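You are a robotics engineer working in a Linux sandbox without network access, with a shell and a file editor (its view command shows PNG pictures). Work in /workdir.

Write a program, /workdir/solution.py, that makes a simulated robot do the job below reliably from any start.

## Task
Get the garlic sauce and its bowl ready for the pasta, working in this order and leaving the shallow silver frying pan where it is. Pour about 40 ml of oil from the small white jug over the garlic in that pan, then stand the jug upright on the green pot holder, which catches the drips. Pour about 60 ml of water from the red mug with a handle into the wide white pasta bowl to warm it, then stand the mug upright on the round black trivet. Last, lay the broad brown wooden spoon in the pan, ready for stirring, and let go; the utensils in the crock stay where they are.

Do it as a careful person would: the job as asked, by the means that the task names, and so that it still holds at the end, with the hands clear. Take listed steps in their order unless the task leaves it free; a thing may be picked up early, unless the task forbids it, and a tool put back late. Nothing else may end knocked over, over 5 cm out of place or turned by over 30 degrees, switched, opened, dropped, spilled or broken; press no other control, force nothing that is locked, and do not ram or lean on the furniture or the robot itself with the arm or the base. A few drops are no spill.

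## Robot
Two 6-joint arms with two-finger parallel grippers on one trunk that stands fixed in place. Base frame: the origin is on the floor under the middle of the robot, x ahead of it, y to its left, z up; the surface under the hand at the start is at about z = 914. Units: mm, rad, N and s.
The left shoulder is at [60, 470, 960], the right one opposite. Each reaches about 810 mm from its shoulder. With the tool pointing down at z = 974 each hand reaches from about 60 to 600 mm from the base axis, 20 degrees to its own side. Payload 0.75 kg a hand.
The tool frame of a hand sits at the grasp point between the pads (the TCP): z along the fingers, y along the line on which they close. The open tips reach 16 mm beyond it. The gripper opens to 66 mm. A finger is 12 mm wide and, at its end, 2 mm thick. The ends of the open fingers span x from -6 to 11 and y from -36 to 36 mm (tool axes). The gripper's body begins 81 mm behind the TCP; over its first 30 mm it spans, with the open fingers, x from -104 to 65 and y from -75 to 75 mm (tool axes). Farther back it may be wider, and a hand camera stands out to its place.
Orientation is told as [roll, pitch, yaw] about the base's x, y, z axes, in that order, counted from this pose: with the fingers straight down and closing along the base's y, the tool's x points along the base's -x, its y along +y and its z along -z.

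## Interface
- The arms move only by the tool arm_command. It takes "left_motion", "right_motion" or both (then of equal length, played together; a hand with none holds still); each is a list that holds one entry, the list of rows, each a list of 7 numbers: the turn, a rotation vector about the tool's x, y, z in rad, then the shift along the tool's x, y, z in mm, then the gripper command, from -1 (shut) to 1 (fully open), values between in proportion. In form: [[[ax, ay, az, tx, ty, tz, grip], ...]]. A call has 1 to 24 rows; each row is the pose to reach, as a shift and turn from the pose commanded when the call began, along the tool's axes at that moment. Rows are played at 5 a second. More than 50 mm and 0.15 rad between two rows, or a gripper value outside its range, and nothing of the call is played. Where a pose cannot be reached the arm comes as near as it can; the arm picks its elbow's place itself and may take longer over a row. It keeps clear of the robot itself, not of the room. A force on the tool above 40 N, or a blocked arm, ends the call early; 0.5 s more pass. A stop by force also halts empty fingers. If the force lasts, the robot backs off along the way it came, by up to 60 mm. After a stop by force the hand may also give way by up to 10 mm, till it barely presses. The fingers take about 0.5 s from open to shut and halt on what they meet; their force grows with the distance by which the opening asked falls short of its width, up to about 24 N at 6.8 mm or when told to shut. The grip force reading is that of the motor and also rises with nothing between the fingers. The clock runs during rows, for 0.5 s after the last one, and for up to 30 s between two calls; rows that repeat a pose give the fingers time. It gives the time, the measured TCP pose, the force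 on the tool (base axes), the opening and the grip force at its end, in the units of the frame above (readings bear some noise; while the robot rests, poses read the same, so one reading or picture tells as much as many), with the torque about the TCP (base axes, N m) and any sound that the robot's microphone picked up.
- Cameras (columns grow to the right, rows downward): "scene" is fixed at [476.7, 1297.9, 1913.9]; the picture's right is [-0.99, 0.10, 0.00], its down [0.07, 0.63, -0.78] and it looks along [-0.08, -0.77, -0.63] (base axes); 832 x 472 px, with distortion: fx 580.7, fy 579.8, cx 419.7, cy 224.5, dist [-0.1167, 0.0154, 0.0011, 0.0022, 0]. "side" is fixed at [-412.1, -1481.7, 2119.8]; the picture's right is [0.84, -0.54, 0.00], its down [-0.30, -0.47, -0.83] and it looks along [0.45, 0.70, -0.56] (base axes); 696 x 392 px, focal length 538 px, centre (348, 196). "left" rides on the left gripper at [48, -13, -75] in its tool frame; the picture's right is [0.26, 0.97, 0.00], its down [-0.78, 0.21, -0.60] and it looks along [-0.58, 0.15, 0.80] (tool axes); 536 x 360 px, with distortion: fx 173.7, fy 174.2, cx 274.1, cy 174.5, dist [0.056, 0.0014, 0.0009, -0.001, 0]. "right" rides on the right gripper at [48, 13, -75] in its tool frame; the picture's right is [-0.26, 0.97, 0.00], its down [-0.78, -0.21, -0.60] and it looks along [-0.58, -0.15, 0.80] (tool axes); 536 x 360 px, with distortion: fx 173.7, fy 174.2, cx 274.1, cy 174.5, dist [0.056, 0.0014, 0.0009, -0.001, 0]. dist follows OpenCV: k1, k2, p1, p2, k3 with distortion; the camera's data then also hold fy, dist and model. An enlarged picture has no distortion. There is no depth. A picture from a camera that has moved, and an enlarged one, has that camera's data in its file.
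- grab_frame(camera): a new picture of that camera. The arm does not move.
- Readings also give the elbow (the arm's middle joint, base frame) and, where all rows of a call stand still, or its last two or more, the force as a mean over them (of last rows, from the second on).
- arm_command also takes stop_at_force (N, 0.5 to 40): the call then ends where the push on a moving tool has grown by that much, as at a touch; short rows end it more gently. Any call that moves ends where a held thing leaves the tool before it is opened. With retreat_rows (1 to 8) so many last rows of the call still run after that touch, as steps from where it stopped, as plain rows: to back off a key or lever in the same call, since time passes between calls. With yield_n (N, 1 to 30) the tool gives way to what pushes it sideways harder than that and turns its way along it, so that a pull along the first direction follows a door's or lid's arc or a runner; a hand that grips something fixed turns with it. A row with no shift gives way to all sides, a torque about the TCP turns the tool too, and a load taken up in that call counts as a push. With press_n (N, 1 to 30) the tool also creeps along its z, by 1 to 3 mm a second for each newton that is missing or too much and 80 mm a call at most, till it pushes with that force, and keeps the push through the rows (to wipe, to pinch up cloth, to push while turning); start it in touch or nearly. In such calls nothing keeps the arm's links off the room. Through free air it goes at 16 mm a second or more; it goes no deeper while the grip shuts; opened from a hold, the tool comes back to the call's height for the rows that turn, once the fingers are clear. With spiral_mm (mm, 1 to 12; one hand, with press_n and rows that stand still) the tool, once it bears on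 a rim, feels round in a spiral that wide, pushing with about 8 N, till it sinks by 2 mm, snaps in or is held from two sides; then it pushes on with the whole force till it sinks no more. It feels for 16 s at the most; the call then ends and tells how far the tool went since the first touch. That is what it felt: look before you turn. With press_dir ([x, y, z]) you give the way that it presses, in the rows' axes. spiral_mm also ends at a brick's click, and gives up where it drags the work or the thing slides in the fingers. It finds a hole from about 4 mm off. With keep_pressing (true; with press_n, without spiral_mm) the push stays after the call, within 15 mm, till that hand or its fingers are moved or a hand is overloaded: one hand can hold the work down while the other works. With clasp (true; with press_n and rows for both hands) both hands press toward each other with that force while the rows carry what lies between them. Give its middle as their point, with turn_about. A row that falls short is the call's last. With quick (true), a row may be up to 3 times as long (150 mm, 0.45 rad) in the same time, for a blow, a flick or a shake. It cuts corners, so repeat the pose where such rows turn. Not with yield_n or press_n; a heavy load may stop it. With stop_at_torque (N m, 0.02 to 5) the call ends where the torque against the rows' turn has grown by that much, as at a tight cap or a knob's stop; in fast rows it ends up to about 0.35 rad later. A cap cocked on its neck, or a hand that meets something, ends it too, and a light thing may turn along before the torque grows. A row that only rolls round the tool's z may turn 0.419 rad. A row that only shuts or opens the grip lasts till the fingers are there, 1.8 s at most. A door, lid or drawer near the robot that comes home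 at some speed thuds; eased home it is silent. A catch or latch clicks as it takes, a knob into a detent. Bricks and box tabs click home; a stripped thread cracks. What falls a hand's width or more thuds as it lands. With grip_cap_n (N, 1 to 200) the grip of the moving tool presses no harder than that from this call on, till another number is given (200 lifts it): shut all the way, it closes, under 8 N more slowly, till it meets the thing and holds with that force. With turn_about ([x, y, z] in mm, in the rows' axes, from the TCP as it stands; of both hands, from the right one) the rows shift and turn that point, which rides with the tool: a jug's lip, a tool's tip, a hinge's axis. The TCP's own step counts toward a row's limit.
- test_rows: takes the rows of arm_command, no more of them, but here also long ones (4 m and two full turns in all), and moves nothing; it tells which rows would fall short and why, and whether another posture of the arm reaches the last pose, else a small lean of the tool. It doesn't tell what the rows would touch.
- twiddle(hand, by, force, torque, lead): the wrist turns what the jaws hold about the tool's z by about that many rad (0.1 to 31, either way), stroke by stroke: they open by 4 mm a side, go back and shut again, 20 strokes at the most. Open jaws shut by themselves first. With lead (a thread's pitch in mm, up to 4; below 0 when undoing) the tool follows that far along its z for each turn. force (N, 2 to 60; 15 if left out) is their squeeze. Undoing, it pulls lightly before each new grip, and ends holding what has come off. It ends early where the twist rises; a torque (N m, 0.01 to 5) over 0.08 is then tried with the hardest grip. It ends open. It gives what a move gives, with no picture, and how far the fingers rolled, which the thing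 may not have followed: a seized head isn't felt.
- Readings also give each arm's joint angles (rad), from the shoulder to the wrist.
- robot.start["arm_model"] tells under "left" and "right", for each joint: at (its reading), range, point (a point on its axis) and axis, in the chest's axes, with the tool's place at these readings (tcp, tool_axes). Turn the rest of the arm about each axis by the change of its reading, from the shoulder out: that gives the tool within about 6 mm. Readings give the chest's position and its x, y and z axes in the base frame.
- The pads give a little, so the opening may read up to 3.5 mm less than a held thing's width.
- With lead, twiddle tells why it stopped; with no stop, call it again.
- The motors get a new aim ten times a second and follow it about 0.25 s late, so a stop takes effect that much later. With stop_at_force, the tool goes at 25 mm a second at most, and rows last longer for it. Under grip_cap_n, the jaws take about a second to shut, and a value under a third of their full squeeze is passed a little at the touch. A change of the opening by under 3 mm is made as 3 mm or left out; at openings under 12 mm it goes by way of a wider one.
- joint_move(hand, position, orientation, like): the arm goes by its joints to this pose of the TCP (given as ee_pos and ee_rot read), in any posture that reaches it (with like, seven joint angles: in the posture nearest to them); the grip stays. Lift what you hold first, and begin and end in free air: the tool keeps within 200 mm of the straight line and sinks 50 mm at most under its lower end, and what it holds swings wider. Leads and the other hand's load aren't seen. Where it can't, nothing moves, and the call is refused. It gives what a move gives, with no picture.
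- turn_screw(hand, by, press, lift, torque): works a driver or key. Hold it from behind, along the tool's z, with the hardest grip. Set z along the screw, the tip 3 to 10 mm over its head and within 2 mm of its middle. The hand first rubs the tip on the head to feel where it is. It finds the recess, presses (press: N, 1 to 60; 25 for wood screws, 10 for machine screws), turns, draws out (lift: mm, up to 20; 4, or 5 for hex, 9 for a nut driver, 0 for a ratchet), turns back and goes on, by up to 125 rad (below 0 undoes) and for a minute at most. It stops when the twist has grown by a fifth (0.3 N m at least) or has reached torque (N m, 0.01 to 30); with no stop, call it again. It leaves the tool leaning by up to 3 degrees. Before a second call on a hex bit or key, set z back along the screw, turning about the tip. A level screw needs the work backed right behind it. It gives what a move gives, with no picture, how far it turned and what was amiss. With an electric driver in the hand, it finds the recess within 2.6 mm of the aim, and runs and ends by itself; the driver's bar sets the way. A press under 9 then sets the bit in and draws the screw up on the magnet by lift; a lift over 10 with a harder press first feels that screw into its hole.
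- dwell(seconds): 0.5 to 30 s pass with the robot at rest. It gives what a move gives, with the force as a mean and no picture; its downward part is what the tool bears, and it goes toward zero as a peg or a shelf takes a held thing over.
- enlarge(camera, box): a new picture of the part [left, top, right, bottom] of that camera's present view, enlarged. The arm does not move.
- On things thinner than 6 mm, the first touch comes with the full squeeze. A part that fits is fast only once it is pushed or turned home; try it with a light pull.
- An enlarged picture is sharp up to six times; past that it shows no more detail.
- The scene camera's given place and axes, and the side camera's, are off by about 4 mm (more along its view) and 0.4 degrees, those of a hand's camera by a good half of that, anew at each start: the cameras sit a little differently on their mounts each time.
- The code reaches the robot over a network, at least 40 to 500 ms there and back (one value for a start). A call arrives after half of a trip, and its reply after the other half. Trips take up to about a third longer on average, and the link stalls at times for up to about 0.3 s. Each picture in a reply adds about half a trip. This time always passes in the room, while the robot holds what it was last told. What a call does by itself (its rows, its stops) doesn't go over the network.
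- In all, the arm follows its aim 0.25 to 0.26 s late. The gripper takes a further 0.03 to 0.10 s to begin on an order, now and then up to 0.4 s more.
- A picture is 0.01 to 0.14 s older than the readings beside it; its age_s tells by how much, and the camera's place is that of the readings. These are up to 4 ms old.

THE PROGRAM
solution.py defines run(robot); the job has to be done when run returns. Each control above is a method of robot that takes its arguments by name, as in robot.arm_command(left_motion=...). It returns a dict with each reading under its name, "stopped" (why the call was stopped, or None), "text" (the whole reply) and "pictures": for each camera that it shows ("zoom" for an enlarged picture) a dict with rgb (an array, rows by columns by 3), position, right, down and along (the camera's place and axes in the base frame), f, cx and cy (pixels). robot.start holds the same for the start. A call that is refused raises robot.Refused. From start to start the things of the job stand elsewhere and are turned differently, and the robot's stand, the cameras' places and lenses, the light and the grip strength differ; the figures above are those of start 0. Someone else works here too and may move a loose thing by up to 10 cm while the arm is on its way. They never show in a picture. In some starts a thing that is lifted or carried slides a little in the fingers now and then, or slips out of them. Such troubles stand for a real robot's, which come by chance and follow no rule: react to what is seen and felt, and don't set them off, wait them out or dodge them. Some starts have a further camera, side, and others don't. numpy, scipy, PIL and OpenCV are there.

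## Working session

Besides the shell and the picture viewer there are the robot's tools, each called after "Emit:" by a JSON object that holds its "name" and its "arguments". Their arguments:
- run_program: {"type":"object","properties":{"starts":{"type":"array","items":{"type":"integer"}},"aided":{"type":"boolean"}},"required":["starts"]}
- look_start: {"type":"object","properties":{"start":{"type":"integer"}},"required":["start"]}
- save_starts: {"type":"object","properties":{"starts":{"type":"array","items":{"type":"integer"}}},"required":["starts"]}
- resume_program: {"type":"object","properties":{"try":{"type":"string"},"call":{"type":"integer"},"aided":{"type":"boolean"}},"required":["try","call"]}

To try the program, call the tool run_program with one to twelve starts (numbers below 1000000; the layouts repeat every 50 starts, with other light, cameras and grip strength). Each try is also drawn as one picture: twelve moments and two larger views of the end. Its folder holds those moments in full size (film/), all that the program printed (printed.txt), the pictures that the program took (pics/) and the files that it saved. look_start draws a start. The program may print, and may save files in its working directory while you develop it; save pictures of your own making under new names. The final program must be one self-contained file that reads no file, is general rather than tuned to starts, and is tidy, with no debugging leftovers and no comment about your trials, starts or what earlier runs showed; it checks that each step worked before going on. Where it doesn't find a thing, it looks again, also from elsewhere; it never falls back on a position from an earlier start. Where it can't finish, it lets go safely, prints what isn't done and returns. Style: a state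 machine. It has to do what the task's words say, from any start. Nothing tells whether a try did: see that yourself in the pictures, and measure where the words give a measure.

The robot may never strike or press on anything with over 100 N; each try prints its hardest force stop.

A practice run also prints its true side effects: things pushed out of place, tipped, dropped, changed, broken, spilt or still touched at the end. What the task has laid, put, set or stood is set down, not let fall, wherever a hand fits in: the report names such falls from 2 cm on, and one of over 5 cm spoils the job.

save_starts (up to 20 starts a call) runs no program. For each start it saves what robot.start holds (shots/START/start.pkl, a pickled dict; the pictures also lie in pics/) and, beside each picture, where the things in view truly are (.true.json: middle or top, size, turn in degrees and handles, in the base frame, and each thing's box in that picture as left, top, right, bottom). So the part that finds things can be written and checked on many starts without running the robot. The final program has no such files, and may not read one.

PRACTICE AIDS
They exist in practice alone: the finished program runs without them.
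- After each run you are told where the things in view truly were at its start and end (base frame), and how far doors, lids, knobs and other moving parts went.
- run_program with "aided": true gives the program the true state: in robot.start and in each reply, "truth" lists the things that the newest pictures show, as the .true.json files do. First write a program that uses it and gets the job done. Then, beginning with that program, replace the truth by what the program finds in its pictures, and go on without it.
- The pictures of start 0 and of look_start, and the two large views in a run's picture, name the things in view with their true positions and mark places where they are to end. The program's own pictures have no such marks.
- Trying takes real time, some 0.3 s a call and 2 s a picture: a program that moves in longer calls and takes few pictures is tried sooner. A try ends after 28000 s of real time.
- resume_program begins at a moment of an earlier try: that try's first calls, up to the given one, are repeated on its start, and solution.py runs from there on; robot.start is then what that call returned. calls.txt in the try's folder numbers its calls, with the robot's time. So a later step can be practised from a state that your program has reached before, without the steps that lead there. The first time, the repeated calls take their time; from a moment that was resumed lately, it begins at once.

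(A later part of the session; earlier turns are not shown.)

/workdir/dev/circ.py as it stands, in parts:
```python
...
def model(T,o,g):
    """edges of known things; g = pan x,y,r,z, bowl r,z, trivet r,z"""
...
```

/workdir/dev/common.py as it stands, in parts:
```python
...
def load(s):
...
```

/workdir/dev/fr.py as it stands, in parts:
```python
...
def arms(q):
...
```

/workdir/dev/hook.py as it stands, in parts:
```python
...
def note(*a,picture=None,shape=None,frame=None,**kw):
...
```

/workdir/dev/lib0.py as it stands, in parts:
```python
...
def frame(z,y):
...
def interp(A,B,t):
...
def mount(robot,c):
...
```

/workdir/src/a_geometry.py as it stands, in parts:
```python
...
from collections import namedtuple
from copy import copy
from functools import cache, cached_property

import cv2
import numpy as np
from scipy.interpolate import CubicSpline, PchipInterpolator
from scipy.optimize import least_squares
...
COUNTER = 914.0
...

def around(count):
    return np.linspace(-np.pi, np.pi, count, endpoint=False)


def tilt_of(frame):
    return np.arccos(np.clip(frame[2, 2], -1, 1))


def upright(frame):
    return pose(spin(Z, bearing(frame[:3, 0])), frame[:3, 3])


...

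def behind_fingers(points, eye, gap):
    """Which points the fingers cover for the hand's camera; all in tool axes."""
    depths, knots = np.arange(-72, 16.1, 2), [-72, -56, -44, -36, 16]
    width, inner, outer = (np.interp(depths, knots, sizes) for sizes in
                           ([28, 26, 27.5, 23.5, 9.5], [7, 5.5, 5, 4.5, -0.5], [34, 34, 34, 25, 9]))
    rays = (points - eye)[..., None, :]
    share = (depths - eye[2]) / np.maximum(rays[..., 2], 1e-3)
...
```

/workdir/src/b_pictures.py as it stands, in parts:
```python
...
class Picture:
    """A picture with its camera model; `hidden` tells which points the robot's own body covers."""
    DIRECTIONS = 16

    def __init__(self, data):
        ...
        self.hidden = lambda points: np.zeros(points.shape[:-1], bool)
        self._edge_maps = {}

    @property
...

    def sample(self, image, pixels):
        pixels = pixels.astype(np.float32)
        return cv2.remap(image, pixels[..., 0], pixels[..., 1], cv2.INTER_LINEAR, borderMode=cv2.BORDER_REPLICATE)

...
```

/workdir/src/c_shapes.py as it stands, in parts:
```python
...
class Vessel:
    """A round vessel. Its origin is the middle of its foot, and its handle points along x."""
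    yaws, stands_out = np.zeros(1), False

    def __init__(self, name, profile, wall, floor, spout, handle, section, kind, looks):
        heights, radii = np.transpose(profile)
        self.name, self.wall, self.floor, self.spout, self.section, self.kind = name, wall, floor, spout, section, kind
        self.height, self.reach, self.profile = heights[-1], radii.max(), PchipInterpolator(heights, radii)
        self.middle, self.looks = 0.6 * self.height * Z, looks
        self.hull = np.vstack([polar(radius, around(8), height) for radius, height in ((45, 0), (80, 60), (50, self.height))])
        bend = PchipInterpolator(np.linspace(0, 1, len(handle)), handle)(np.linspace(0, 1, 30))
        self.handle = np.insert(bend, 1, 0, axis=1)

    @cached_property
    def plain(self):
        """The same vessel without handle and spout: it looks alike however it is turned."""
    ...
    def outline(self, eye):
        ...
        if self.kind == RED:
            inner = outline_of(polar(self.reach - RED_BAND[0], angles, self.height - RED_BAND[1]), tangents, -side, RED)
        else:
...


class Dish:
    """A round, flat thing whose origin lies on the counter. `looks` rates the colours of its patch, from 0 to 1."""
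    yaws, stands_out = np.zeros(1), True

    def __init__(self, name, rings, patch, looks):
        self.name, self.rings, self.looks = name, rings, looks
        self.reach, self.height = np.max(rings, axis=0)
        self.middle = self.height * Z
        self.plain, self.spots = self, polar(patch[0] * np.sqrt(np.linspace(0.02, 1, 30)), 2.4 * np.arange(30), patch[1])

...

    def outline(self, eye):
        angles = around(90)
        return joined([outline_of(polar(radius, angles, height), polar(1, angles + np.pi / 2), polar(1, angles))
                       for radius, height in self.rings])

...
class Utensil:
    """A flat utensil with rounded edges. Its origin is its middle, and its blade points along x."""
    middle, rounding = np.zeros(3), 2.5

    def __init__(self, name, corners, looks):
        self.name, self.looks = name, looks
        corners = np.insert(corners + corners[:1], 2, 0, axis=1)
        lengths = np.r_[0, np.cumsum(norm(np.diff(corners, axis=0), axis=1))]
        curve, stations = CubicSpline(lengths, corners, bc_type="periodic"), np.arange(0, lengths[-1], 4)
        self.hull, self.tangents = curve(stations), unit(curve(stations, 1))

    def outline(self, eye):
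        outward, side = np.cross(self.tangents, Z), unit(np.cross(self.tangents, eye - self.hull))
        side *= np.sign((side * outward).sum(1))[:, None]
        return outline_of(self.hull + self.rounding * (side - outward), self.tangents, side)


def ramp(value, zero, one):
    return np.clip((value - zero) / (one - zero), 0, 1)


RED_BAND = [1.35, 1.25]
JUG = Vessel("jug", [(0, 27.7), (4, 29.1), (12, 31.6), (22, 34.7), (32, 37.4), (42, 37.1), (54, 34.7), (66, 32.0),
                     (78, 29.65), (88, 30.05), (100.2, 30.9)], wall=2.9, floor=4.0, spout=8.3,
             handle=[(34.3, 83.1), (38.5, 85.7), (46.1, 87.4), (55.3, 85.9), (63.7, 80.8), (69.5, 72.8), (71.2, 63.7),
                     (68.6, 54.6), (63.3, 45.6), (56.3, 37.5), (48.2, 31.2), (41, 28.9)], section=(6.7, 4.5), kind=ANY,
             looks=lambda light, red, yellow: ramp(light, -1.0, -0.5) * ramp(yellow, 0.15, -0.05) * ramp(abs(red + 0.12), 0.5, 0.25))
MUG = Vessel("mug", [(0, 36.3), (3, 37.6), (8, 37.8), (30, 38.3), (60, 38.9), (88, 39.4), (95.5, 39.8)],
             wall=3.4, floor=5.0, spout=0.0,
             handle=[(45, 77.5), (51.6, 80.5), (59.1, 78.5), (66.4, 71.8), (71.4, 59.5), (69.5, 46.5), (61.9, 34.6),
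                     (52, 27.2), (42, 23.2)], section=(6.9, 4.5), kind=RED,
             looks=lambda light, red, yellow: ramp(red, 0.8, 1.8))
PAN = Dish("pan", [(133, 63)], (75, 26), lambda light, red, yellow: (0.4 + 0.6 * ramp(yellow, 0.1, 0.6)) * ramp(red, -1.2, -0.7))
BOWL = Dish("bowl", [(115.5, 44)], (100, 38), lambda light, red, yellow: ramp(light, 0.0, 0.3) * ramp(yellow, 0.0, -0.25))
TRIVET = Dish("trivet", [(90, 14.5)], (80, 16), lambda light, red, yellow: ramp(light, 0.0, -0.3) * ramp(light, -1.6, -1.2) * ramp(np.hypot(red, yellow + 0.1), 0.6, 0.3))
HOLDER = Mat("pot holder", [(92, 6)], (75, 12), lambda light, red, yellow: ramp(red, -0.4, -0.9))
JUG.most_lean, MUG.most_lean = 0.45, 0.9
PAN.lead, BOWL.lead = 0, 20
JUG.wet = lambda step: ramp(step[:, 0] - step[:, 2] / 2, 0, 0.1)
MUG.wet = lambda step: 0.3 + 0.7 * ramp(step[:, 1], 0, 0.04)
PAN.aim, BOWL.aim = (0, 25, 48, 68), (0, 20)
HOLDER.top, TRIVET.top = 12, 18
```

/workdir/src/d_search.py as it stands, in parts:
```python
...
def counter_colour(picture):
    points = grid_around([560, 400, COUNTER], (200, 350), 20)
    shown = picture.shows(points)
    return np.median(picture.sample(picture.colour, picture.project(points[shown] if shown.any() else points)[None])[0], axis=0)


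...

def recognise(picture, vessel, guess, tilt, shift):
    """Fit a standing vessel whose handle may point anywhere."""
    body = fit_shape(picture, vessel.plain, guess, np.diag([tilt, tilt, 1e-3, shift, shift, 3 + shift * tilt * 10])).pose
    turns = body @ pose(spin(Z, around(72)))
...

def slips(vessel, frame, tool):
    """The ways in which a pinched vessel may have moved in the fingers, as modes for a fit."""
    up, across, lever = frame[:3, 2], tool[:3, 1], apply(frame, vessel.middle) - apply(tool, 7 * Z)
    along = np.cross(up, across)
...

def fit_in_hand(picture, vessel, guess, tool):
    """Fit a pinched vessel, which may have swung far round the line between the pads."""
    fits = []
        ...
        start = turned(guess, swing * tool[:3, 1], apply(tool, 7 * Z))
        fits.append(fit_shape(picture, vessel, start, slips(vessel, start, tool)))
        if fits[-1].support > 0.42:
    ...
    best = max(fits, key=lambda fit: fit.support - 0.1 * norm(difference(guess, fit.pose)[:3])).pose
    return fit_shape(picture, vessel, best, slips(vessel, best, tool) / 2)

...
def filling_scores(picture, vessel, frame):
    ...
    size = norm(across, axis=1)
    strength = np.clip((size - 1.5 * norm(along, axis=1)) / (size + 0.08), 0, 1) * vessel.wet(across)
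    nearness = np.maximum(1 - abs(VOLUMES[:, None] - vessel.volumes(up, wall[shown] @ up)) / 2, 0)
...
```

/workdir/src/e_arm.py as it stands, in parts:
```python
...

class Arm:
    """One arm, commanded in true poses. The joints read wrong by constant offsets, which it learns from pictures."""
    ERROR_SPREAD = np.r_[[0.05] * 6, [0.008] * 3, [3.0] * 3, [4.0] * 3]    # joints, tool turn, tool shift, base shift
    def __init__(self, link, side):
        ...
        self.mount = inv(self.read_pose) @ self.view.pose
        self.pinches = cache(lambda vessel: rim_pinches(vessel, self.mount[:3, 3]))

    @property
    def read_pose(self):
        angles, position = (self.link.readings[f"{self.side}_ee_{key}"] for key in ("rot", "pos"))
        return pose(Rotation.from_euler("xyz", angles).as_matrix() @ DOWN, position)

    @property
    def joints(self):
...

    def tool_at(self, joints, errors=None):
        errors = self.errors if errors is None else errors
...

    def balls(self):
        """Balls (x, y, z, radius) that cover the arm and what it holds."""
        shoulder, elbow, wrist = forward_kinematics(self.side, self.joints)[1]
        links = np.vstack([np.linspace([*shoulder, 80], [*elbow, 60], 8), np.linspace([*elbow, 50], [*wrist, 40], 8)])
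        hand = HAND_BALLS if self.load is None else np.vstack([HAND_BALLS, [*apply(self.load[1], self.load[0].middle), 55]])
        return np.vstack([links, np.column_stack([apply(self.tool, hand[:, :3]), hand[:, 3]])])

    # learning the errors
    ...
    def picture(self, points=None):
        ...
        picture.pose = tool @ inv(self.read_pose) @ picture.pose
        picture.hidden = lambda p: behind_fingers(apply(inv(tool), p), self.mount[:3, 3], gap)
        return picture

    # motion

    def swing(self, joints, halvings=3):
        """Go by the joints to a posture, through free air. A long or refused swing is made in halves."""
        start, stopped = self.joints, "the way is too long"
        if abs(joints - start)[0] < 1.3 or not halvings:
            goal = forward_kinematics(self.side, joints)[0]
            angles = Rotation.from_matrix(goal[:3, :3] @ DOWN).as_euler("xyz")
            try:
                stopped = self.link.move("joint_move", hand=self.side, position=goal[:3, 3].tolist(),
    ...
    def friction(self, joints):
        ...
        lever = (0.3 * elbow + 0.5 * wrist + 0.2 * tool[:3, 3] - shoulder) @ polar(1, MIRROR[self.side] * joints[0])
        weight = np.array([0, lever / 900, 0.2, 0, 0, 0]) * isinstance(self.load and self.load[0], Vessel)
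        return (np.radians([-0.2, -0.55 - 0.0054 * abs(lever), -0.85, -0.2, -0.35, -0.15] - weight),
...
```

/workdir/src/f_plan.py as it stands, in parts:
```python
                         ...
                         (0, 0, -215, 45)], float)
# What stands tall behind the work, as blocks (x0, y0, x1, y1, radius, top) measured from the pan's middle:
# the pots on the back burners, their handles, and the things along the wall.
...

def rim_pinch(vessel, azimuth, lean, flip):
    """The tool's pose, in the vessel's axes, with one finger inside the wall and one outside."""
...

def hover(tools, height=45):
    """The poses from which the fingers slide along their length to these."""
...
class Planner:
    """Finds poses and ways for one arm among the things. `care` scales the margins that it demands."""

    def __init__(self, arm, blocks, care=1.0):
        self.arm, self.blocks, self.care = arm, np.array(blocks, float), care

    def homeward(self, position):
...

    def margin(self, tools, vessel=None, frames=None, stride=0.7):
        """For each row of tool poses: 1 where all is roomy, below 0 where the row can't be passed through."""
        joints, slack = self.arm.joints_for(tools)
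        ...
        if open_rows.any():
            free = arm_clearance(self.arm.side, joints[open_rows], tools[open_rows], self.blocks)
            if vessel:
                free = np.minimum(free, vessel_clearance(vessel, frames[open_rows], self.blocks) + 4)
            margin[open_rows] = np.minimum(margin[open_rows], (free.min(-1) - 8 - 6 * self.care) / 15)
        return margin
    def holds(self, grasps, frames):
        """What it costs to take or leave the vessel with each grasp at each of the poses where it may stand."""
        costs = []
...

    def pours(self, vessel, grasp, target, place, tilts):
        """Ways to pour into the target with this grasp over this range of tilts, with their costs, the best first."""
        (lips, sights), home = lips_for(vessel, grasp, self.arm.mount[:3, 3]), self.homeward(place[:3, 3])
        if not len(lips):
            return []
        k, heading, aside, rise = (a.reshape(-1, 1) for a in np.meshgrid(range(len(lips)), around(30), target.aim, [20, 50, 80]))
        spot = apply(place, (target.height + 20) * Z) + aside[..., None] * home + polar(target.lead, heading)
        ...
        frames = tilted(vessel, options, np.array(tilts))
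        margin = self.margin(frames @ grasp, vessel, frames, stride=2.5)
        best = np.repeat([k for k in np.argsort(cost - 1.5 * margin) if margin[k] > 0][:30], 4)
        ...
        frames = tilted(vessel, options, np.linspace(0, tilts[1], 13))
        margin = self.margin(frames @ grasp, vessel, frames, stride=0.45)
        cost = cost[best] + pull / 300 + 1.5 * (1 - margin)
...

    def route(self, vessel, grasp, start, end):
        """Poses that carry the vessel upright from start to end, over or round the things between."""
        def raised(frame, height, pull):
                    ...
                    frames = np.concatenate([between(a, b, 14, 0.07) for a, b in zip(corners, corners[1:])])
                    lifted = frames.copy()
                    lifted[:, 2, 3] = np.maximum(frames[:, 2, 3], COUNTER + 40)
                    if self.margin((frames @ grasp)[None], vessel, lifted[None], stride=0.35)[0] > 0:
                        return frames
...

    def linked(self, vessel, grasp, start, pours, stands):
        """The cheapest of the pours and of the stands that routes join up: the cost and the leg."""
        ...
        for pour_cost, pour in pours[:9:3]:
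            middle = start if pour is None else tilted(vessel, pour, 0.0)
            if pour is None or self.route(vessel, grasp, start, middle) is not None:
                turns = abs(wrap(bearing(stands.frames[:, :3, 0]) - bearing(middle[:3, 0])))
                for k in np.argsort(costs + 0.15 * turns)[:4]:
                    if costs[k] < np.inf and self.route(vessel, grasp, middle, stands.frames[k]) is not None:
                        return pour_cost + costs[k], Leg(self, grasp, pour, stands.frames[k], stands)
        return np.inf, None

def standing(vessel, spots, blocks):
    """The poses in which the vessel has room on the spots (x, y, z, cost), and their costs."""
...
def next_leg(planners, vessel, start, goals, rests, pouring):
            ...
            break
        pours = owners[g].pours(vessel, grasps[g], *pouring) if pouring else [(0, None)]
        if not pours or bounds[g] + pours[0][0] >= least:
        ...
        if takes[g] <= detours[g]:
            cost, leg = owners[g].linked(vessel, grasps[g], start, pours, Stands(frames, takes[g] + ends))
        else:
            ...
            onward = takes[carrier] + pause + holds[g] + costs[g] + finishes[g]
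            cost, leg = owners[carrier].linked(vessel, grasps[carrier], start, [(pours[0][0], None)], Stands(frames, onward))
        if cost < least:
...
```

View /workdir/viz/a.png

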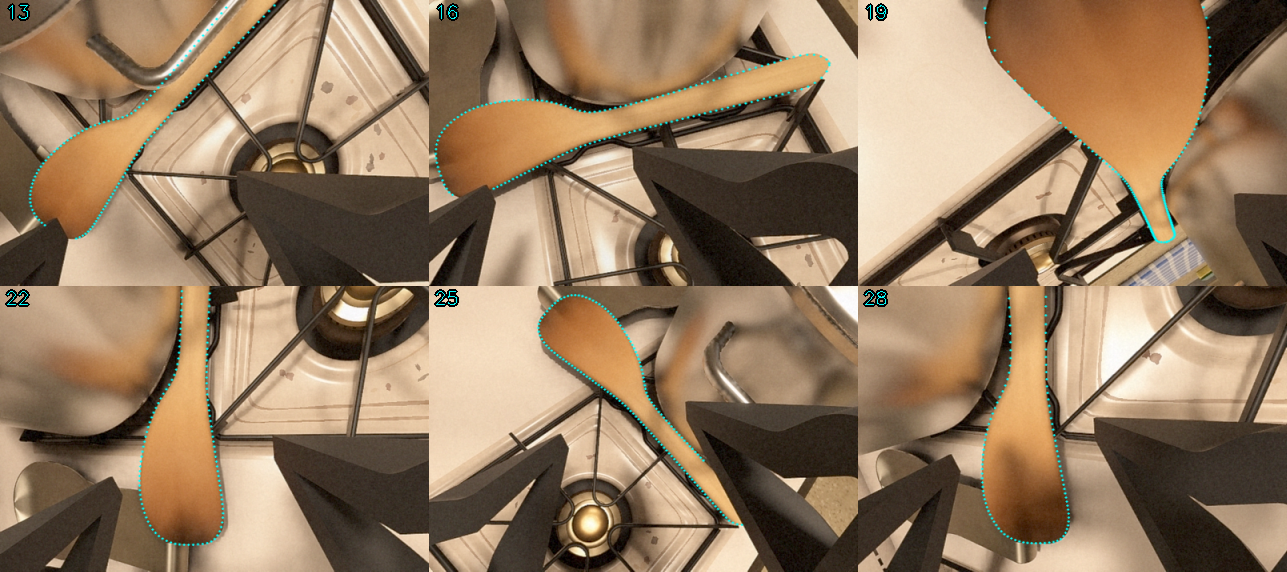

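```bash
cd /workdir; export OMP_NUM_THREADS=1; cp -r src src_029; python3 - <<'EOF'
def edit(path,*pairs):
    s=open(path).read()
    for a,b in pairs:
        assert s.count(a)==1,(path,a,s.count(a))
        s=s.replace(a,b)
    open(path,'w').write(s)
edit('src/a_geometry.py',
("from copy import copy\nfrom functools import cache, cached_property\n","from copy import copy\nfrom dataclasses import dataclass\nfrom enum import Enum, auto\nfrom functools import cache, cached_property\nfrom itertools import product\n"),
('''def behind_fingers(points, eye, gap):
    """Which points the fingers cover for the hand's camera; all in tool axes."""
    depths, knots = np.arange(-72, 16.1, 2), [-72, -56, -44, -36, 16]
    width, inner, outer = (np.interp(depths, knots, sizes) for sizes in
                           ([28, 26, 27.5, 23.5, 9.5], [7, 5.5, 5, 4.5, -0.5], [34, 34, 34, 25, 9]))
''','''# Sections of a finger, with a margin: z, half its width, and the distances of its inner and outer face from the pad.
FINGER = np.array([(-72, 28, 7, 34), (-56, 26, 5.5, 34), (-44, 27.5, 5, 34), (-36, 23.5, 4.5, 25), (16, 9.5, -0.5, 9)])


def behind_fingers(points, eye, gap):
    """Which points the fingers cover for the hand's camera; all in tool axes."""
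    depths = np.arange(-72, 16.1, 2)
    width, inner, outer = (np.interp(depths, FINGER[:, 0], sizes) for sizes in FINGER.T[1:])
'''),
('''def around(count):''','''def ramp(value, zero, one):
    return np.clip((value - zero) / (one - zero), 0, 1)


def around(count):'''),
('''def tilt_of(frame):''','''def apart(a, b):
    """The level distance between two poses."""
    return norm((a - b)[..., :2, 3], axis=-1)


def tilt_of(frame):'''),
('''def upright(frame):
    return pose(spin(Z, bearing(frame[:3, 0])), frame[:3, 3])''','''def upright(frame, height=None):
    return pose(spin(Z, bearing(frame[:3, 0])), frame[:3, 3] if height is None else [*frame[:2, 3], height])'''))
edit('src/b_pictures.py',
('''    def sample(self, image, pixels):
        pixels = pixels.astype(np.float32)
''','''    def cover(self, clouds):
        """Hide all that lies behind the hull of one of these clouds of points."""
        mask = np.zeros(self.size[::-1], np.uint8)
        for cloud in clouds:
            cv2.fillConvexPoly(mask, cv2.convexHull(self.project(cloud).astype(np.int32)), 1)
        self.hidden = lambda points: self.lookup(mask, self.project(points)) > 0

    def lookup(self, image, pixels):
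        index = np.clip(np.round(pixels).astype(int), 0, self.size - 1)
        return image[index[..., 1], index[..., 0]]

    def sample(self, image, pixels):
        pixels = pixels.astype(np.float32)
'''),
('''    """A picture with its camera model; `hidden` tells which points the robot's own body covers."""''',
 '''    """A picture with its camera model.

    `hidden` tells which points the robot's own body covers, and `closer` takes an enlarged picture around some points.
    """'''),
("        self._edge_maps = {}\n","        self.closer, self._edge_maps = None, {}\n"))
s=open('src/c_shapes.py').read()
s=s[:s.index('def ramp(value')]
s+='''JUG = Vessel("jug", [(0, 27.7), (4, 29.1), (12, 31.6), (22, 34.7), (32, 37.4), (42, 37.1), (54, 34.7), (66, 32.0),
                     (78, 29.65), (88, 30.05), (100.2, 30.9)], wall=2.9, floor=4.0, spout=8.3,
             handle=[(34.3, 83.1), (38.5, 85.7), (46.1, 87.4), (55.3, 85.9), (63.7, 80.8), (69.5, 72.8), (71.2, 63.7),
                     (68.6, 54.6), (63.3, 45.6), (56.3, 37.5), (48.2, 31.2), (41, 28.9)], section=(6.7, 4.5),
             most_lean=0.45, kind=ANY, wet=lambda light, red, yellow: ramp(light - yellow / 2, 0, 0.1),
             looks=lambda light, red, yellow: ramp(light, -1.0, -0.5) * ramp(yellow, 0.15, -0.05) * ramp(abs(red + 0.12), 0.5, 0.25))
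MUG = Vessel("mug", [(0, 36.3), (3, 37.6), (8, 37.8), (30, 38.3), (60, 38.9), (88, 39.4), (95.5, 39.8)],
             wall=3.4, floor=5.0, spout=0.0,
             handle=[(45, 77.5), (51.6, 80.5), (59.1, 78.5), (66.4, 71.8), (71.4, 59.5), (69.5, 46.5), (61.9, 34.6),
                     (52, 27.2), (42, 23.2)], section=(6.9, 4.5),
             most_lean=0.9, kind=RED, wet=lambda light, red, yellow: 0.3 + 0.7 * ramp(red, 0, 0.04),
             looks=lambda light, red, yellow: ramp(red, 0.8, 1.8))
SPOON = Utensil("spoon", [(-152.5, -0.5), (-145.4, -8.4), (-127, -11.3), (-85.6, -10.8), (-39.5, -9.8), (-2.7, -10.5), (13.3, -13.1),
                          (27.1, -20.8), (48, -31.6), (75.7, -38.9), (103.2, -41.2), (128.5, -35.8), (145.3, -24.4), (151.7, -10.7),
                          (151.8, 7.9), (147, 23.8), (133.2, 30.5), (107.8, 28.6), (75.8, 21.8), (48.1, 16), (24.9, 12),
                          (-2.7, 10.7), (-48.7, 10.6), (-94.8, 11.1), (-131.6, 11.3), (-145.3, 8.5)], neck=(8, -0.5, 0),
                looks=lambda light, red, yellow: ramp(red + yellow, 0.4, 0.9) * ramp(red, 0.1, 0.3) * ramp(yellow, 0.0, 0.3))
PAN = Dish("pan", radius=133, height=63, patch=(75, 26), floor=26, aims=(0, 25, 48, 68),
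           looks=lambda light, red, yellow: (0.4 + 0.6 * ramp(yellow, 0.1, 0.6)) * ramp(red, -1.2, -0.7))
BOWL = Dish("bowl", radius=115.5, height=44, patch=(100, 38), floor=8, aims=(0, 20), lead=20,
            looks=lambda light, red, yellow: ramp(light, 0.0, 0.3) * ramp(yellow, 0.0, -0.25))
TRIVET = Dish("trivet", radius=90, height=14.5, patch=(80, 16), floor=18,
              looks=lambda light, red, yellow: (ramp(light, 0.0, -0.3) * ramp(light, -1.6, -1.2)
                                                * ramp(np.hypot(red, yellow + 0.1), 0.6, 0.3)))
HOLDER = Mat("pot holder", radius=92, height=6, patch=(75, 12), floor=12, looks=lambda light, red, yellow: ramp(red, -0.4, -0.9))


'''
open('src/c_shapes.py','w').write(s)
edit('src/c_shapes.py',
('''    """A round vessel. Its origin is the middle of its foot, and its handle points along x."""
    yaws, stands_out = np.zeros(1), False

    def __init__(self, name, profile, wall, floor, spout, handle, section, kind, looks):''',
'''    """A round vessel. Its origin is the middle of its foot, and its handle points along x.

    `looks` rates its colours from 0 to 1, `wet` the step in colour from its liquid up to its wall.
    """
    yaws, stands_out, gaps = np.zeros(1), False, (2.5, 12)

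    def __init__(self, name, profile, wall, floor, spout, handle, section, most_lean, kind, wet, looks):'''),
("        self.middle, self.looks = 0.6 * self.height * Z, looks\n","        self.middle, self.most_lean, self.wet, self.looks = 0.6 * self.height * Z, most_lean, wet, looks\n"),
("        self.handle = np.insert(bend, 1, 0, axis=1)\n","""        self.handle = np.insert(bend, 1, 0, axis=1)
        rings = [polar(self.profile(height) - 6, around(10), height) for height in (6, 35, 65, self.height - 6)]
        self.skin = np.vstack(rings + [self.handle[8:24:5]])
"""),
("self.reach - RED_BAND[0], angles, self.height - RED_BAND[1])","self.reach - 1.35, angles, self.height - 1.25)"),
('''    """A round, flat thing whose origin lies on the counter. `looks` rates the colours of its patch, from 0 to 1."""''',
'''    """A round, flat thing whose origin lies on the counter; things rest on it at the height `floor`.

    `looks` rates the colours of its patch (radius, height) from 0 to 1. A stream may be aimed `aims` off its middle,
    and the lip is held `lead` beyond the aim, since a thin stream runs back under it.
    """'''),
('''    def __init__(self, name, rings, patch, looks):
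        self.name, self.rings, self.looks = name, rings, looks
        self.reach, self.height = np.max(rings, axis=0)
        self.middle = self.height * Z
''','''    def __init__(self, name, radius, height, patch, floor, looks, aims=(), lead=0):
        self.name, self.reach, self.height, self.floor, self.looks = name, radius, height, floor, looks
        self.middle, self.aims, self.lead = height * Z, aims, lead
'''),
('''        return joined([outline_of(polar(radius, angles, height), polar(1, angles + np.pi / 2), polar(1, angles))
                       for radius, height in self.rings])''','''        return outline_of(polar(self.reach, angles, self.height), polar(1, angles + np.pi / 2), polar(1, angles))'''),
('''    middle, rounding = np.zeros(3), 2.5

    def __init__(self, name, corners, looks):
        self.name, self.looks = name, looks
''','''    middle, rounding, gaps = np.zeros(3), 2.5, (14, 28)

    def __init__(self, name, corners, neck, looks):
        self.name, self.neck, self.looks = name, np.array(neck), looks
'''),
('''unit(curve(stations, 1))

    def outline(self, eye):
        outward, side = np.cross(self.tangents, Z), unit(np.cross(self.tangents, eye - self.hull))
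        side *= np.sign((side * outward).sum(1))[:, None]
        return outline_of(self.hull + self.rounding * (side - outward), self.tangents, side)
''','''unit(curve(stations, 1))
        self.outward = np.cross(self.tangents, Z)
        self.skin = self.grown(-7)

    def grown(self, width):
        return (self.hull + width * self.outward)[::6]

    def outline(self, eye):
        side = unit(np.cross(self.tangents, eye - self.hull))
        side *= np.sign((side * self.outward).sum(1))[:, None]
        return outline_of(self.hull + self.rounding * (side - self.outward), self.tangents, side)
'''))
edit('src/d_search.py',
("vessel.wet(across)","vessel.wet(*across.T)"),
('''    points = grid_around([560, 400, COUNTER], (200, 350), 20)
    shown = picture.shows(points)
    return np.median(picture.sample(picture.colour, picture.project(points[shown] if shown.any() else points)[None])[0], axis=0)
''','''    """The colour of the free counter on the left; where that is out of view, the middling colour of the picture."""
    points = grid_around([560, 400, COUNTER], (200, 350), 20)
    points = points[picture.shows(points)]
    colours = picture.lookup(picture.colour, picture.project(points)) if len(points) > 100 else picture.colour[::4, ::4]
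    return np.median(colours.reshape(-1, 3), axis=0)
'''),
('''def recognise(picture, vessel, guess, tilt, shift):
    """Fit a standing vessel whose handle may point anywhere."""
''','''def likely_lies(picture, utensil, spots):
    """The best few poses of a flat utensil over the spots: with its colour inside its outline and not outside."""
    colours = utensil.looks(*np.moveaxis(picture.colour - counter_colour(picture), -1, 0))
    spots = spots[picture.shows(spots) & (picture.lookup(colours, picture.project(spots)) > 0.3)]
    if not len(spots):
        return []
    frames = pose(spin(Z, around(90))[:, None], spots)
    inside, outside = (np.array([picture.lookup(colours, picture.project(apply(row, utensil.grown(width)))).mean(-1)
                                 for row in frames]) for width in (-7, 9))
    scores, found = inside * (1 - outside), []
    while len(found) < 4 and scores.max() > 0.2:
        found.append(frames[np.unravel_index(scores.argmax(), scores.shape)])
        scores[apart(frames @ pose(position=100 * X), found[-1] @ pose(position=100 * X)) < 50] = 0
    return found


def fit_utensil(picture, utensil, guess, rolls, doubt):
    """Fit a lying utensil, which may be rolled about its length by about one of these angles."""
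    def fitted(start, size):
        turns = np.column_stack([start[:3, :3].T * [[0.012], [0.005], [0.005]], np.zeros((3, 3))])
        return fit_shape(picture, utensil, start, size * np.vstack([turns, np.eye(6)[3:]]))

    best = max((fitted(guess @ pose(spin(X, roll)), doubt) for roll in rolls), key=lambda fit: fit.support)
    return fitted(best.pose, 3)


def recognise(picture, vessel, guess, tilt, shift):
    """Fit a standing vessel whose handle may point anywhere."""
'''),
('''def slips(vessel, frame, tool):
    """The ways in which a pinched vessel may have moved in the fingers, as modes for a fit."""
    up, across, lever = frame[:3, 2], tool[:3, 1], apply(frame, vessel.middle) - apply(tool, 7 * Z)''',
'''def slips(thing, frame, tool):
    """The ways in which a pinched thing may have moved in the fingers, as modes for a fit."""
    up, across, lever = frame[:3, 2], tool[:3, 1], apply(frame, thing.middle) - apply(tool, 7 * Z)'''),
('''def fit_in_hand(picture, vessel, guess, tool):
    """Fit a pinched vessel, which''','''def fit_in_hand(picture, thing, guess, tool):
    """Fit a pinched thing, which'''),
("fit_shape(picture, vessel, start, slips(vessel, start, tool))","fit_shape(picture, thing, start, slips(thing, start, tool))"),
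("fit_shape(picture, vessel, best, slips(vessel, best, tool) / 2)","fit_shape(picture, thing, best, slips(thing, best, tool) / 2)"))
edit('src/e_arm.py',
("class Arm:\n",'''Load = namedtuple("Load", "thing in_tool")


class Arm:
'''),
("        self.pinches = cache(lambda vessel: rim_pinches(vessel, self.mount[:3, 3]))\n",
 "        self.pinches = cache(lambda thing: (rim_pinches if isinstance(thing, Vessel) else neck_pinches)(thing, self.mount[:3, 3]))\n"),
('''    def tool_at(self, joints, errors=None):''','''    @property
    def carried(self):
        """The pose of what the hand holds."""
        return self.tool @ self.load.in_tool

    def tool_at(self, joints, errors=None):'''),
('''    def balls(self):
        """Balls (x, y, z, radius) that cover the arm and what it holds."""
        shoulder, elbow, wrist = forward_kinematics(self.side, self.joints)[1]
        links = np.vstack([np.linspace([*shoulder, 80], [*elbow, 60], 8), np.linspace([*elbow, 50], [*wrist, 40], 8)])
        hand = HAND_BALLS if self.load is None else np.vstack([HAND_BALLS, [*apply(self.load[1], self.load[0].middle), 55]])
        return np.vstack([links, np.column_stack([apply(self.tool, hand[:, :3]), hand[:, 3]])])
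''','''    def load_clouds(self):
        return [apply(self.carried, 1.2 * (self.load.thing.skin - self.load.thing.middle) + self.load.thing.middle)] if self.load else []

    def clouds(self):
        """Clouds of points whose hulls cover the arm and what it holds."""
        ball = unit(np.array([corner for corner in product((-1, 0, 1), repeat=3) if any(corner)]))
        (shoulder, elbow, wrist), tool = forward_kinematics(self.side, self.joints)[1], self.tool
        links = [np.vstack([shoulder + 90 * ball, elbow + 70 * ball]), np.vstack([elbow + 60 * ball, wrist + 50 * ball])]
        return links + [apply(tool, centre) + (radius + 11) * ball for *centre, radius in HAND_BALLS] + self.load_clouds()
'''),
('''self.mount[:3, 3], gap)
        return picture
''','''self.mount[:3, 3], gap)
        return picture

    def overview(self):
        """A picture from the hand for finding things beyond the fingers and their load."""
        picture = self.picture()
        fingers = [[(x, side * (self.gap / 2 + y), z) for z, width, *faces in FINGER for x in (-width, width) for y in faces]
                   for side in (1, -1)]
        picture.cover([apply(self.tool, finger) for finger in fingers] + self.load_clouds())
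        picture.closer = self.picture
        return picture
'''),
("isinstance(self.load and self.load[0], Vessel)","isinstance(self.load and self.load.thing, Vessel)"))
EOF
cat > src/g_kitchen.py <<'EOF'
# ---------------------------------------------------------------- the kitchen

class Kitchen:
    """Where the things are, and the fixed cameras that find them."""

    def __init__(self, link, arms):
        self.link, self.arms = link, arms
        self.cameras = [name for name in ("scene", "side") if name in link.robot.start["pictures"]]
        self.places, self.turns, self.stove = {}, {}, None

    def blocks(self, *left_out):
        things = [block for shape, place in self.places.items() if shape not in left_out for block in blocks_of(shape, place)]
        return np.array([TRUNK] + things + ([] if self.stove is None else blocks_at(BACKGROUND, self.stove)))

    def on_surface(self, spots):
        """The spots, each at the height of the counter or of the mat that lies there."""
        spots = spots * [1, 1, 0] + COUNTER * Z
        for mat in (HOLDER, TRIVET):
            if mat in self.places:
                spots[apart(pose(position=spots), self.places[mat]) < mat.reach, 2] = COUNTER + mat.floor
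        return spots

    def picture(self, camera, box=None):
        """A picture from a fixed camera, set straight, with the arms and their loads masked out."""
        picture = self.link.picture(camera, box)
        clouds = [cloud for arm in self.arms.values() for cloud in arm.clouds()]
        if camera not in self.turns:
            picture.cover(clouds)
            self.turns[camera] = fixed_camera_turn(picture)
        picture.pose = nudged(picture.pose, np.r_[self.turns[camera], 0, 0, 0])
        picture.cover(clouds)
        picture.closer = lambda points: self.picture(camera, box_around(picture, points, 4))
        return picture

    def views(self):
        return [self.picture(camera) for camera in self.cameras]

    @staticmethod
    def rate(shape, views, seed, reach):
        """How well each view shows the shape near the seed, and its pose there."""
        spots = grid_around(seed[:3, 3], reach, 2.5)
        scores, places = map(np.array, zip(*(best_place(view, shape.plain, spots, counter_colour(view)) for view in views)))
        return scores, pose(places[scores.argmax(), :3, :3], np.average(places[:, :3, 3], 0, scores ** 2 + 1e-9))

    def candidates(self, shape, views, spots):
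        """Places where the shape may stand, the likeliest first: the score of each view, and the pose."""
        seeds = [item for view in views for item in likely_places(view, shape.plain, spots, counter_colour(view))]
        found = []
        for _, seed in sorted(seeds, key=lambda item: -item[0])[:8]:
            if all(apart(seed, place) > 35 for _, place in found):
                found.append(self.rate(shape, views, seed, 25))
        return sorted(found, key=lambda item: -item[0].sum())

    def find_dish(self, dish, views, spots):
        scores, place = (self.candidates(dish, views, spots) or [(np.zeros(1), None)])[0]
        note("dish", dish.name, scores, place is not None and place[:3, 3])
        return place if scores.max() > 0.1 else None

    def find_vessel(self, vessel, views, spots):
        for _, guess in self.candidates(vessel, views, self.on_surface(spots))[:5]:
            fits = [recognise(view.closer(apply(guess, vessel.hull)), vessel, guess, 0.005, 12)
                    for view in views if view.shows(apply(guess, vessel.middle))]
            fit = max(fits, key=lambda fit: fit.support, default=Fit(guess, 0.0))
            note("examine", vessel.name, guess[:3, 3], fit.support, fit.pose[:3, 3], np.degrees(bearing(fit.pose[:3, 0])))
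            if fit.support > 0.3:
                return upright(fit.pose, self.on_surface(fit.pose[None, :3, 3])[0, 2])
        return None

    @staticmethod
    def find_utensil(utensil, views, spots):
        """Only the hand's camera, the first view, shows it well enough."""
        for guess in likely_lies(views[0], utensil, spots + 30 * Z):
            picture = views[0].closer(apply(guess, utensil.grown(25)))
            fit = fit_utensil(picture, utensil, guess, np.add.outer([0, np.pi], [0, -0.4, 0.4]).ravel(), 10)
            note("examine", utensil.name, guess[:3, 3], fit.support, fit.pose[:3, 3], fit.pose[:3, 2], picture=picture, shape=utensil, frame=fit.pose)
            if fit.support > 0.4:
                return fit.pose
        return None

    def find(self, shape, views, spots):
        """Note where the shape is, if it shows on or near one of the spots."""
        finder = {Vessel: self.find_vessel, Utensil: self.find_utensil}.get(type(shape), self.find_dish)
        place = finder(shape, views, spots)
        if place is not None:
            self.places[shape] = place
            if shape is PAN and self.stove is None:
                self.stove = place
        return place is not None

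    def has_moved(self, dish, views):
        """Whether the dish shows clearly better somewhere near than where it was; if so, note its new place."""
        old = self.places[dish]
        there = self.rate(dish, views, old, 12.5)[0].sum()
        for scores, place in self.candidates(dish, views, grid_around(old[:3, 3], 120, 6))[:1]:
            note("moved?", dish.name, there, scores, (place - old)[:2, 3])
            if apart(place, old) > 18 and scores.sum() > 1.3 * there + 0.05:
                self.places[dish] = place
                return True
        return False


EOF
python3 - <<'EOF'
def edit(path,*pairs):
    s=open(path).read()
    for a,b in pairs:
        assert s.count(a)==1,(path,a,s.count(a))
        s=s.replace(a,b)
    open(path,'w').write(s)
s=open('/workdir/src/f_plan.py').read()
a=s.index('# What stands tall'); b=s.index('def rim_pinch(')
s=s[:a]+'''# A block is an upright slab with round ends: x0, y0, x1, y1, radius, bottom, top.
TRUNK = np.array([0, -300, 0, 300, 100, 0, 1000.0])
# What stands around the work, measured from the pan's middle: the pots on the back burners, their handles,
# the free burner, the spoon rest, and the things along the wall.
BACKGROUND = np.array([(222, 55, 222, -80, 118, 0, 1065), (222, -435, 222, -435, 112, 0, 1128), (93, -477, 93, -393, 10, 1030, 1048),
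                       (222, 55, 183, 203, 22, 0, 1062), (222, 55, 183, -227, 22, 0, 1062), (0, -435, 0, -435, 125, 0, 945),
                       (234, -245, 234, -245, 70, 0, 945), (243, 253, 243, 253, 45, 0, 962), (380, 200, 380, 1000, 110, 0, 1110)], float)
PAN_HANDLE = np.array([(-60, -115, -147, -277, 16, 0, 1024)], float)
Pinches = namedtuple("Pinches", "grasps costs sights")
Pour = namedtuple("Pour", "lip heading spot rise pull first")
Leg = namedtuple("Leg", "planner grasp pour place")
Stands = namedtuple("Stands", "frames costs")


def blocks_at(blocks, place):
    return list(blocks + np.r_[place[:2, 3], place[:2, 3], 0, 0, 0])


def blocks_of(shape, place):
    """The blocks that a thing takes up."""
    x, y, z = place[:3, 3]
    if isinstance(shape, Utensil):
        ends = apply(place, [130 * X, -145 * X])
        return [(*ends[:, :2].ravel(), 30, 0, ends[:, 2].max() + 15)]
    blocks = [(x, y, x, y, shape.reach, 0, z + shape.height + 3)]
    if isinstance(shape, Vessel):
        blocks.append((x, y, *apply(place, 68 * X)[:2], 9, 0, z + shape.height - 7))
    return blocks + (blocks_at(PAN_HANDLE, place) if shape is PAN else [])


def ball_clearance(centres, radii, blocks):
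    """The least free distance of each set of balls from the counter and the blocks."""
    start, span = blocks[:, :2], blocks[:, 2:4] - blocks[:, :2]
    offset = centres[..., None, :2] - start
    along = np.clip((offset * span).sum(-1) / ((span ** 2).sum(-1) + 1e-9), 0, 1)
    aside = norm(offset - along[..., None] * span, axis=-1) - blocks[:, 4]
    above = np.maximum(blocks[:, 5] - centres[..., 2:], centres[..., 2:] - blocks[:, 6])
    distance = np.where((aside > 0) & (above > 0), np.hypot(aside, above), np.maximum(aside, above))
    return (np.minimum(distance.min(-1), centres[..., 2] - COUNTER) - radii).min(-1)


def arm_clearance(side, joints, tools, blocks, balls=HAND_BALLS):
    elbow, wrist = np.moveaxis(forward_kinematics(side, joints)[1][..., 1:, None, :], -3, 0)
    forearm = elbow + np.array([[0.3], [0.55], [0.8]]) * (wrist - elbow)
    hand = apply(tools.reshape(-1, 4, 4), balls[:, :3]).reshape(tools.shape[:-2] + (-1, 3))
    own_body = norm((hand - SHOULDER[side])[..., :2], axis=-1).min(-1) - 130
    return np.minimum(own_body, ball_clearance(np.concatenate([hand, forearm], -2), np.r_[balls[:, 3], [42] * 3], blocks))


def load_clearance(thing, frames, blocks):
    return ball_clearance(apply(frames.reshape(-1, 4, 4), thing.skin), 7, blocks).reshape(frames.shape[:-2])


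'''+s[b:]
a=s.index('def standing(')
s=s[:a]+'''def standing(vessel, spots, costs, blocks):
    """The poses in which the vessel has room on the spots, and their costs."""
    frames = pose(spin(Z, around(24)), spots[:, None]).reshape(-1, 4, 4)
    room = load_clearance(vessel, shifted(frames, 30 * Z), blocks) > 14
    return Stands(frames[room], np.repeat(costs, 24)[room])


def lying(utensil, pan, place, blocks):
    """The poses in which the utensil has room with its tip on the pan's floor and its handle on the rim."""
    tip, half_length, half_thickness = 70, utensil.hull[:, 0].max(), 4
    slope = np.arctan2(pan.height - pan.floor, pan.reach + tip)
    lie = pose(spin(Y, slope), [tip, 0, pan.floor + half_thickness]) @ pose(spin(X, [0, np.pi]), -half_length * X)
    frames = (place @ pose(spin(Z, around(24)))[:, None] @ lie).reshape(-1, 4, 4)
    room = load_clearance(utensil, frames, blocks)
    return Stands(frames[room > 12], 0 * room[room > 12])


def next_leg(planners, thing, start, goals, rests, pouring, held):
    """The first leg of the cheapest way to take the thing, pour from it if that is still to do, and leave it on a goal.

    A leg is all that one grasp does. Between legs the thing stands on one of the rests.
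    `held` is the grasp with which the first planner's hand holds it already, if it does.
    """
    frames = np.concatenate([goals.frames, rests.frames])
    sets = [(planner, planner.arm.pinches(thing)) for planner in planners if held is None or len(rests.frames)]
    if held is not None:
        sets.insert(0, (planners[0], Pinches(held[None], np.zeros(1), np.zeros(1))))
    owners = [planner for planner, pinches in sets for _ in pinches.costs]
    grasps, costs, sights = (np.concatenate(parts) for parts in zip(*(pinches for _, pinches in sets)))
    holds = np.vstack([planner.holds(pinches.grasps, np.concatenate([start[None], frames])) for planner, pinches in sets])
    takes, holds = holds[:, 0] + costs if held is None else np.r_[0, costs[1:] + np.inf], holds[:, 1:]
    pause = np.r_[goals.costs + 9, rests.costs + 5]
    ends = np.r_[goals.costs, rests.costs + np.inf]
    ends = np.minimum(ends, pause + (holds + (costs + (holds + ends).min(1, initial=np.inf))[:, None]).min(0))
    finishes = (holds + ends).min(1, initial=np.inf)
    arrivals = (takes[:, None] + holds).min(0) + pause
    detours = (holds + arrivals).min(1, initial=np.inf) + costs if pouring else np.inf + costs
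    bounds = np.minimum(takes, detours) + finishes
    sights = sights if pouring else 0 * costs
    least, best = np.inf, None
    for g in np.argsort(bounds + sights):
        if bounds[g] + sights[g] + 1.5 * bool(pouring) >= least:
            break
        pours = owners[g].pours(thing, grasps[g], *pouring) if pouring else [(0, None)]
        if not pours or bounds[g] + pours[0][0] >= least:
            continue
        if takes[g] <= detours[g]:
            cost, leg = owners[g].linked(thing, grasps[g], start, pours, Stands(frames, takes[g] + ends))
        else:
            carrier = (takes[:, None] + holds + pause + holds[g]).min(1).argmin()
            onward = takes[carrier] + pause + holds[g] + costs[g] + finishes[g]
            cost, leg = owners[carrier].linked(thing, grasps[carrier], start, [(pours[0][0], None)], Stands(frames, onward))
        if cost < least:
            least, best = cost, leg
    return least, best


'''
open('/workdir/src/f_plan.py','w').write(s)
edit('/workdir/src/f_plan.py',
('def hover(tools','''def neck_pinches(utensil, eye):
    """Pinches across the neck, from either face; the camera had better be on the blade's side."""
    pinches = []
    for face, flip, across, along in product((0, np.pi), (0, np.pi), np.linspace(-0.3, 0.3, 5), np.linspace(-0.6, 0.6, 9)):
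        grasp = pose(spin(X, face + across) @ spin(Y, along) @ DOWN @ spin(Z, flip), utensil.neck) @ pose(position=-6 * Z)
        pinches.append((grasp, 5 * abs(across) + abs(along) + (apply(grasp, eye)[0] < 0), 0.0))
    return Pinches(*map(np.array, zip(*pinches)))


def hover(tools'''),
('''    """Finds poses and ways for one arm among the things. `care` scales the margins that it demands."""

    def __init__(self, arm, blocks, care=1.0):
        self.arm, self.blocks, self.care = arm, np.array(blocks, float), care
''','''    """Finds poses and ways for one arm and one thing among the others. `care` scales the margins that it demands."""

    def __init__(self, arm, thing, blocks, care):
        self.arm, self.thing, self.blocks, self.care = arm, thing, blocks, care
        self.balls = HAND_BALLS if isinstance(thing, Vessel) else HAND_BALLS[6:]    # fingers have to go in beside a flat thing
'''),
('''    def margin(self, tools, vessel=None, frames=None, stride=0.7):
        """For each row of tool poses: 1''','''    def margin(self, tools, frames=None, stride=0.7):
        """For each row of tool poses, with the thing's poses: 1'''),
('''tools[open_rows], self.blocks)
            if vessel:
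                free = np.minimum(free, vessel_clearance(vessel, frames[open_rows], self.blocks) + 4)
            margin[open_rows] = np.minimum(margin[open_rows], (free.min(-1) - 8''','''tools[open_rows], self.blocks, self.balls).min(-1)
            if frames is not None:
                free = np.minimum(free, load_clearance(self.thing, frames[open_rows], self.blocks).min(-1, initial=99) + 4)
            margin[open_rows] = np.minimum(margin[open_rows], (free - 8'''),
("take or leave the vessel with each grasp at each of the poses where it may stand","take or leave the thing with each grasp at each of these poses"),
("def pours(self, vessel, grasp, target, place, tilts):","def pours(self, grasp, target, place, tilts):"),
('''        (lips, sights), home = lips_for(''','''        vessel = self.thing
        (lips, sights), home = lips_for('''),
("target.aim,","target.aims,"),
("frames @ grasp, vessel, frames, stride=2.5","frames @ grasp, frames, stride=2.5"),
("frames @ grasp, vessel, frames, stride=0.45","frames @ grasp, frames, stride=0.45"),
('''    def route(self, vessel, grasp, start, end):
        """Poses that carry the vessel upright from start to end, over or round the things between."""''',
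'''    def route(self, grasp, start, end):
        """Poses that carry the thing level from start to end, over or round the things between."""'''),
('''                    lifted = frames.copy()
                    lifted[:, 2, 3] = np.maximum(frames[:, 2, 3], COUNTER + 40)
                    if self.margin((frames @ grasp)[None], vessel, lifted[None], stride=0.35)[0] > 0:''',
'''                    if isinstance(self.thing, Vessel):    # at both ends it is bound to be near to what it rests on
                        free = shifted(frames, np.outer(np.maximum(COUNTER + 40 - frames[:, 2, 3], 0), Z))
                    else:
                        free = frames[np.minimum(*(norm((frames - rest)[:, :3, 3], axis=1) for rest in (start, end))) > 58]
                    if self.margin((frames @ grasp)[None], free[None], stride=0.35)[0] > 0:'''),
("def linked(self, vessel, grasp,","def linked(self, grasp,"),
("tilted(vessel, pour, 0.0)","tilted(self.thing, pour, 0.0)"),
("self.route(vessel, grasp, start, middle)","self.route(grasp, start, middle)"),
("self.route(vessel, grasp, middle,","self.route(grasp, middle,"),
("stands.frames[k], stands)","stands.frames[k])"),
("def next_leg(planners, thing, start,","def next_leg(planners, start,"),
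("planner.arm.pinches(thing)","planner.arm.pinches(planner.thing)"),
("owners[g].pours(thing, ","owners[g].pours("),
("owners[g].linked(thing, ","owners[g].linked("),
("owners[carrier].linked(thing, ","owners[carrier].linked("))
EOF
```

```text
(no output)
```

```bash
cd /workdir/dev; export OMP_NUM_THREADS=1; python3 - <<'EOF'
import pickle,glob,numpy as np
for d in sorted(glob.glob('/workdir/runs/*/moves.pkl')):
    M=pickle.load(open(d,'rb'))
    for i,m in enumerate(M):
        r=m['read']
        if r.get('stopped'): print(d.split('/')[3],i,r['stopped'][:40],r['left_finger_gap'],r['left_grip_force'],np.round(r['left_joint angles'],2),r['left_contact_force'])
EOF
```

```text
014_start1 177 stopped in row 7 (left hand): the held t 0.0 26.2 [ 0.97  0.34  0.    1.16 -0.14  1.6   1.06] [0.3, -0.6, 1.3]
014_start14 24 stopped in row 7 (left hand): the held t 0.0 25.5 [0.62 0.4  0.   0.9  0.26 1.68 1.95] [-8.6, 6.7, -7.7]
015_start15 100 stopped in row 2 (left hand): the force  32.5 1.3 [0.53 0.31 0.   1.33 0.28 1.57 1.2 ] [-6.3, 3.6, -0.2]
017_start9 16 stopped in row 9 (left hand): the held t 0.0 17.9 [ 0.75 -0.12  0.    1.51 -0.1   1.43  0.1 ] [4.0, -4.0, 6.0]
020_start8 17 stopped in row 6 (left hand): the held t 0.0 25.4 [ 0.73 -0.03  0.    1.51 -0.03  1.48  0.13] [0.2, 0.0, 0.9]
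021_start12 19 stopped in row 13 (left hand): the force 4.5 33.3 [ 0.81  0.73  0.    0.69  0.48  1.01 -0.25] [-21.1, 22.4, -13.6]
021_start15 20 stopped in row 13 (left hand): the force 4.5 31.8 [ 1.    0.7   0.    0.79 -0.62  0.88  0.55] [-13.8, 21.3, -9.9]
028_start9 50 stopped in row 5 (left hand): the held t 0.0 17.1 [ 0.59  0.3   0.    1.14 -0.32  1.56  1.31] [8.4, -5.9, 6.5]
```

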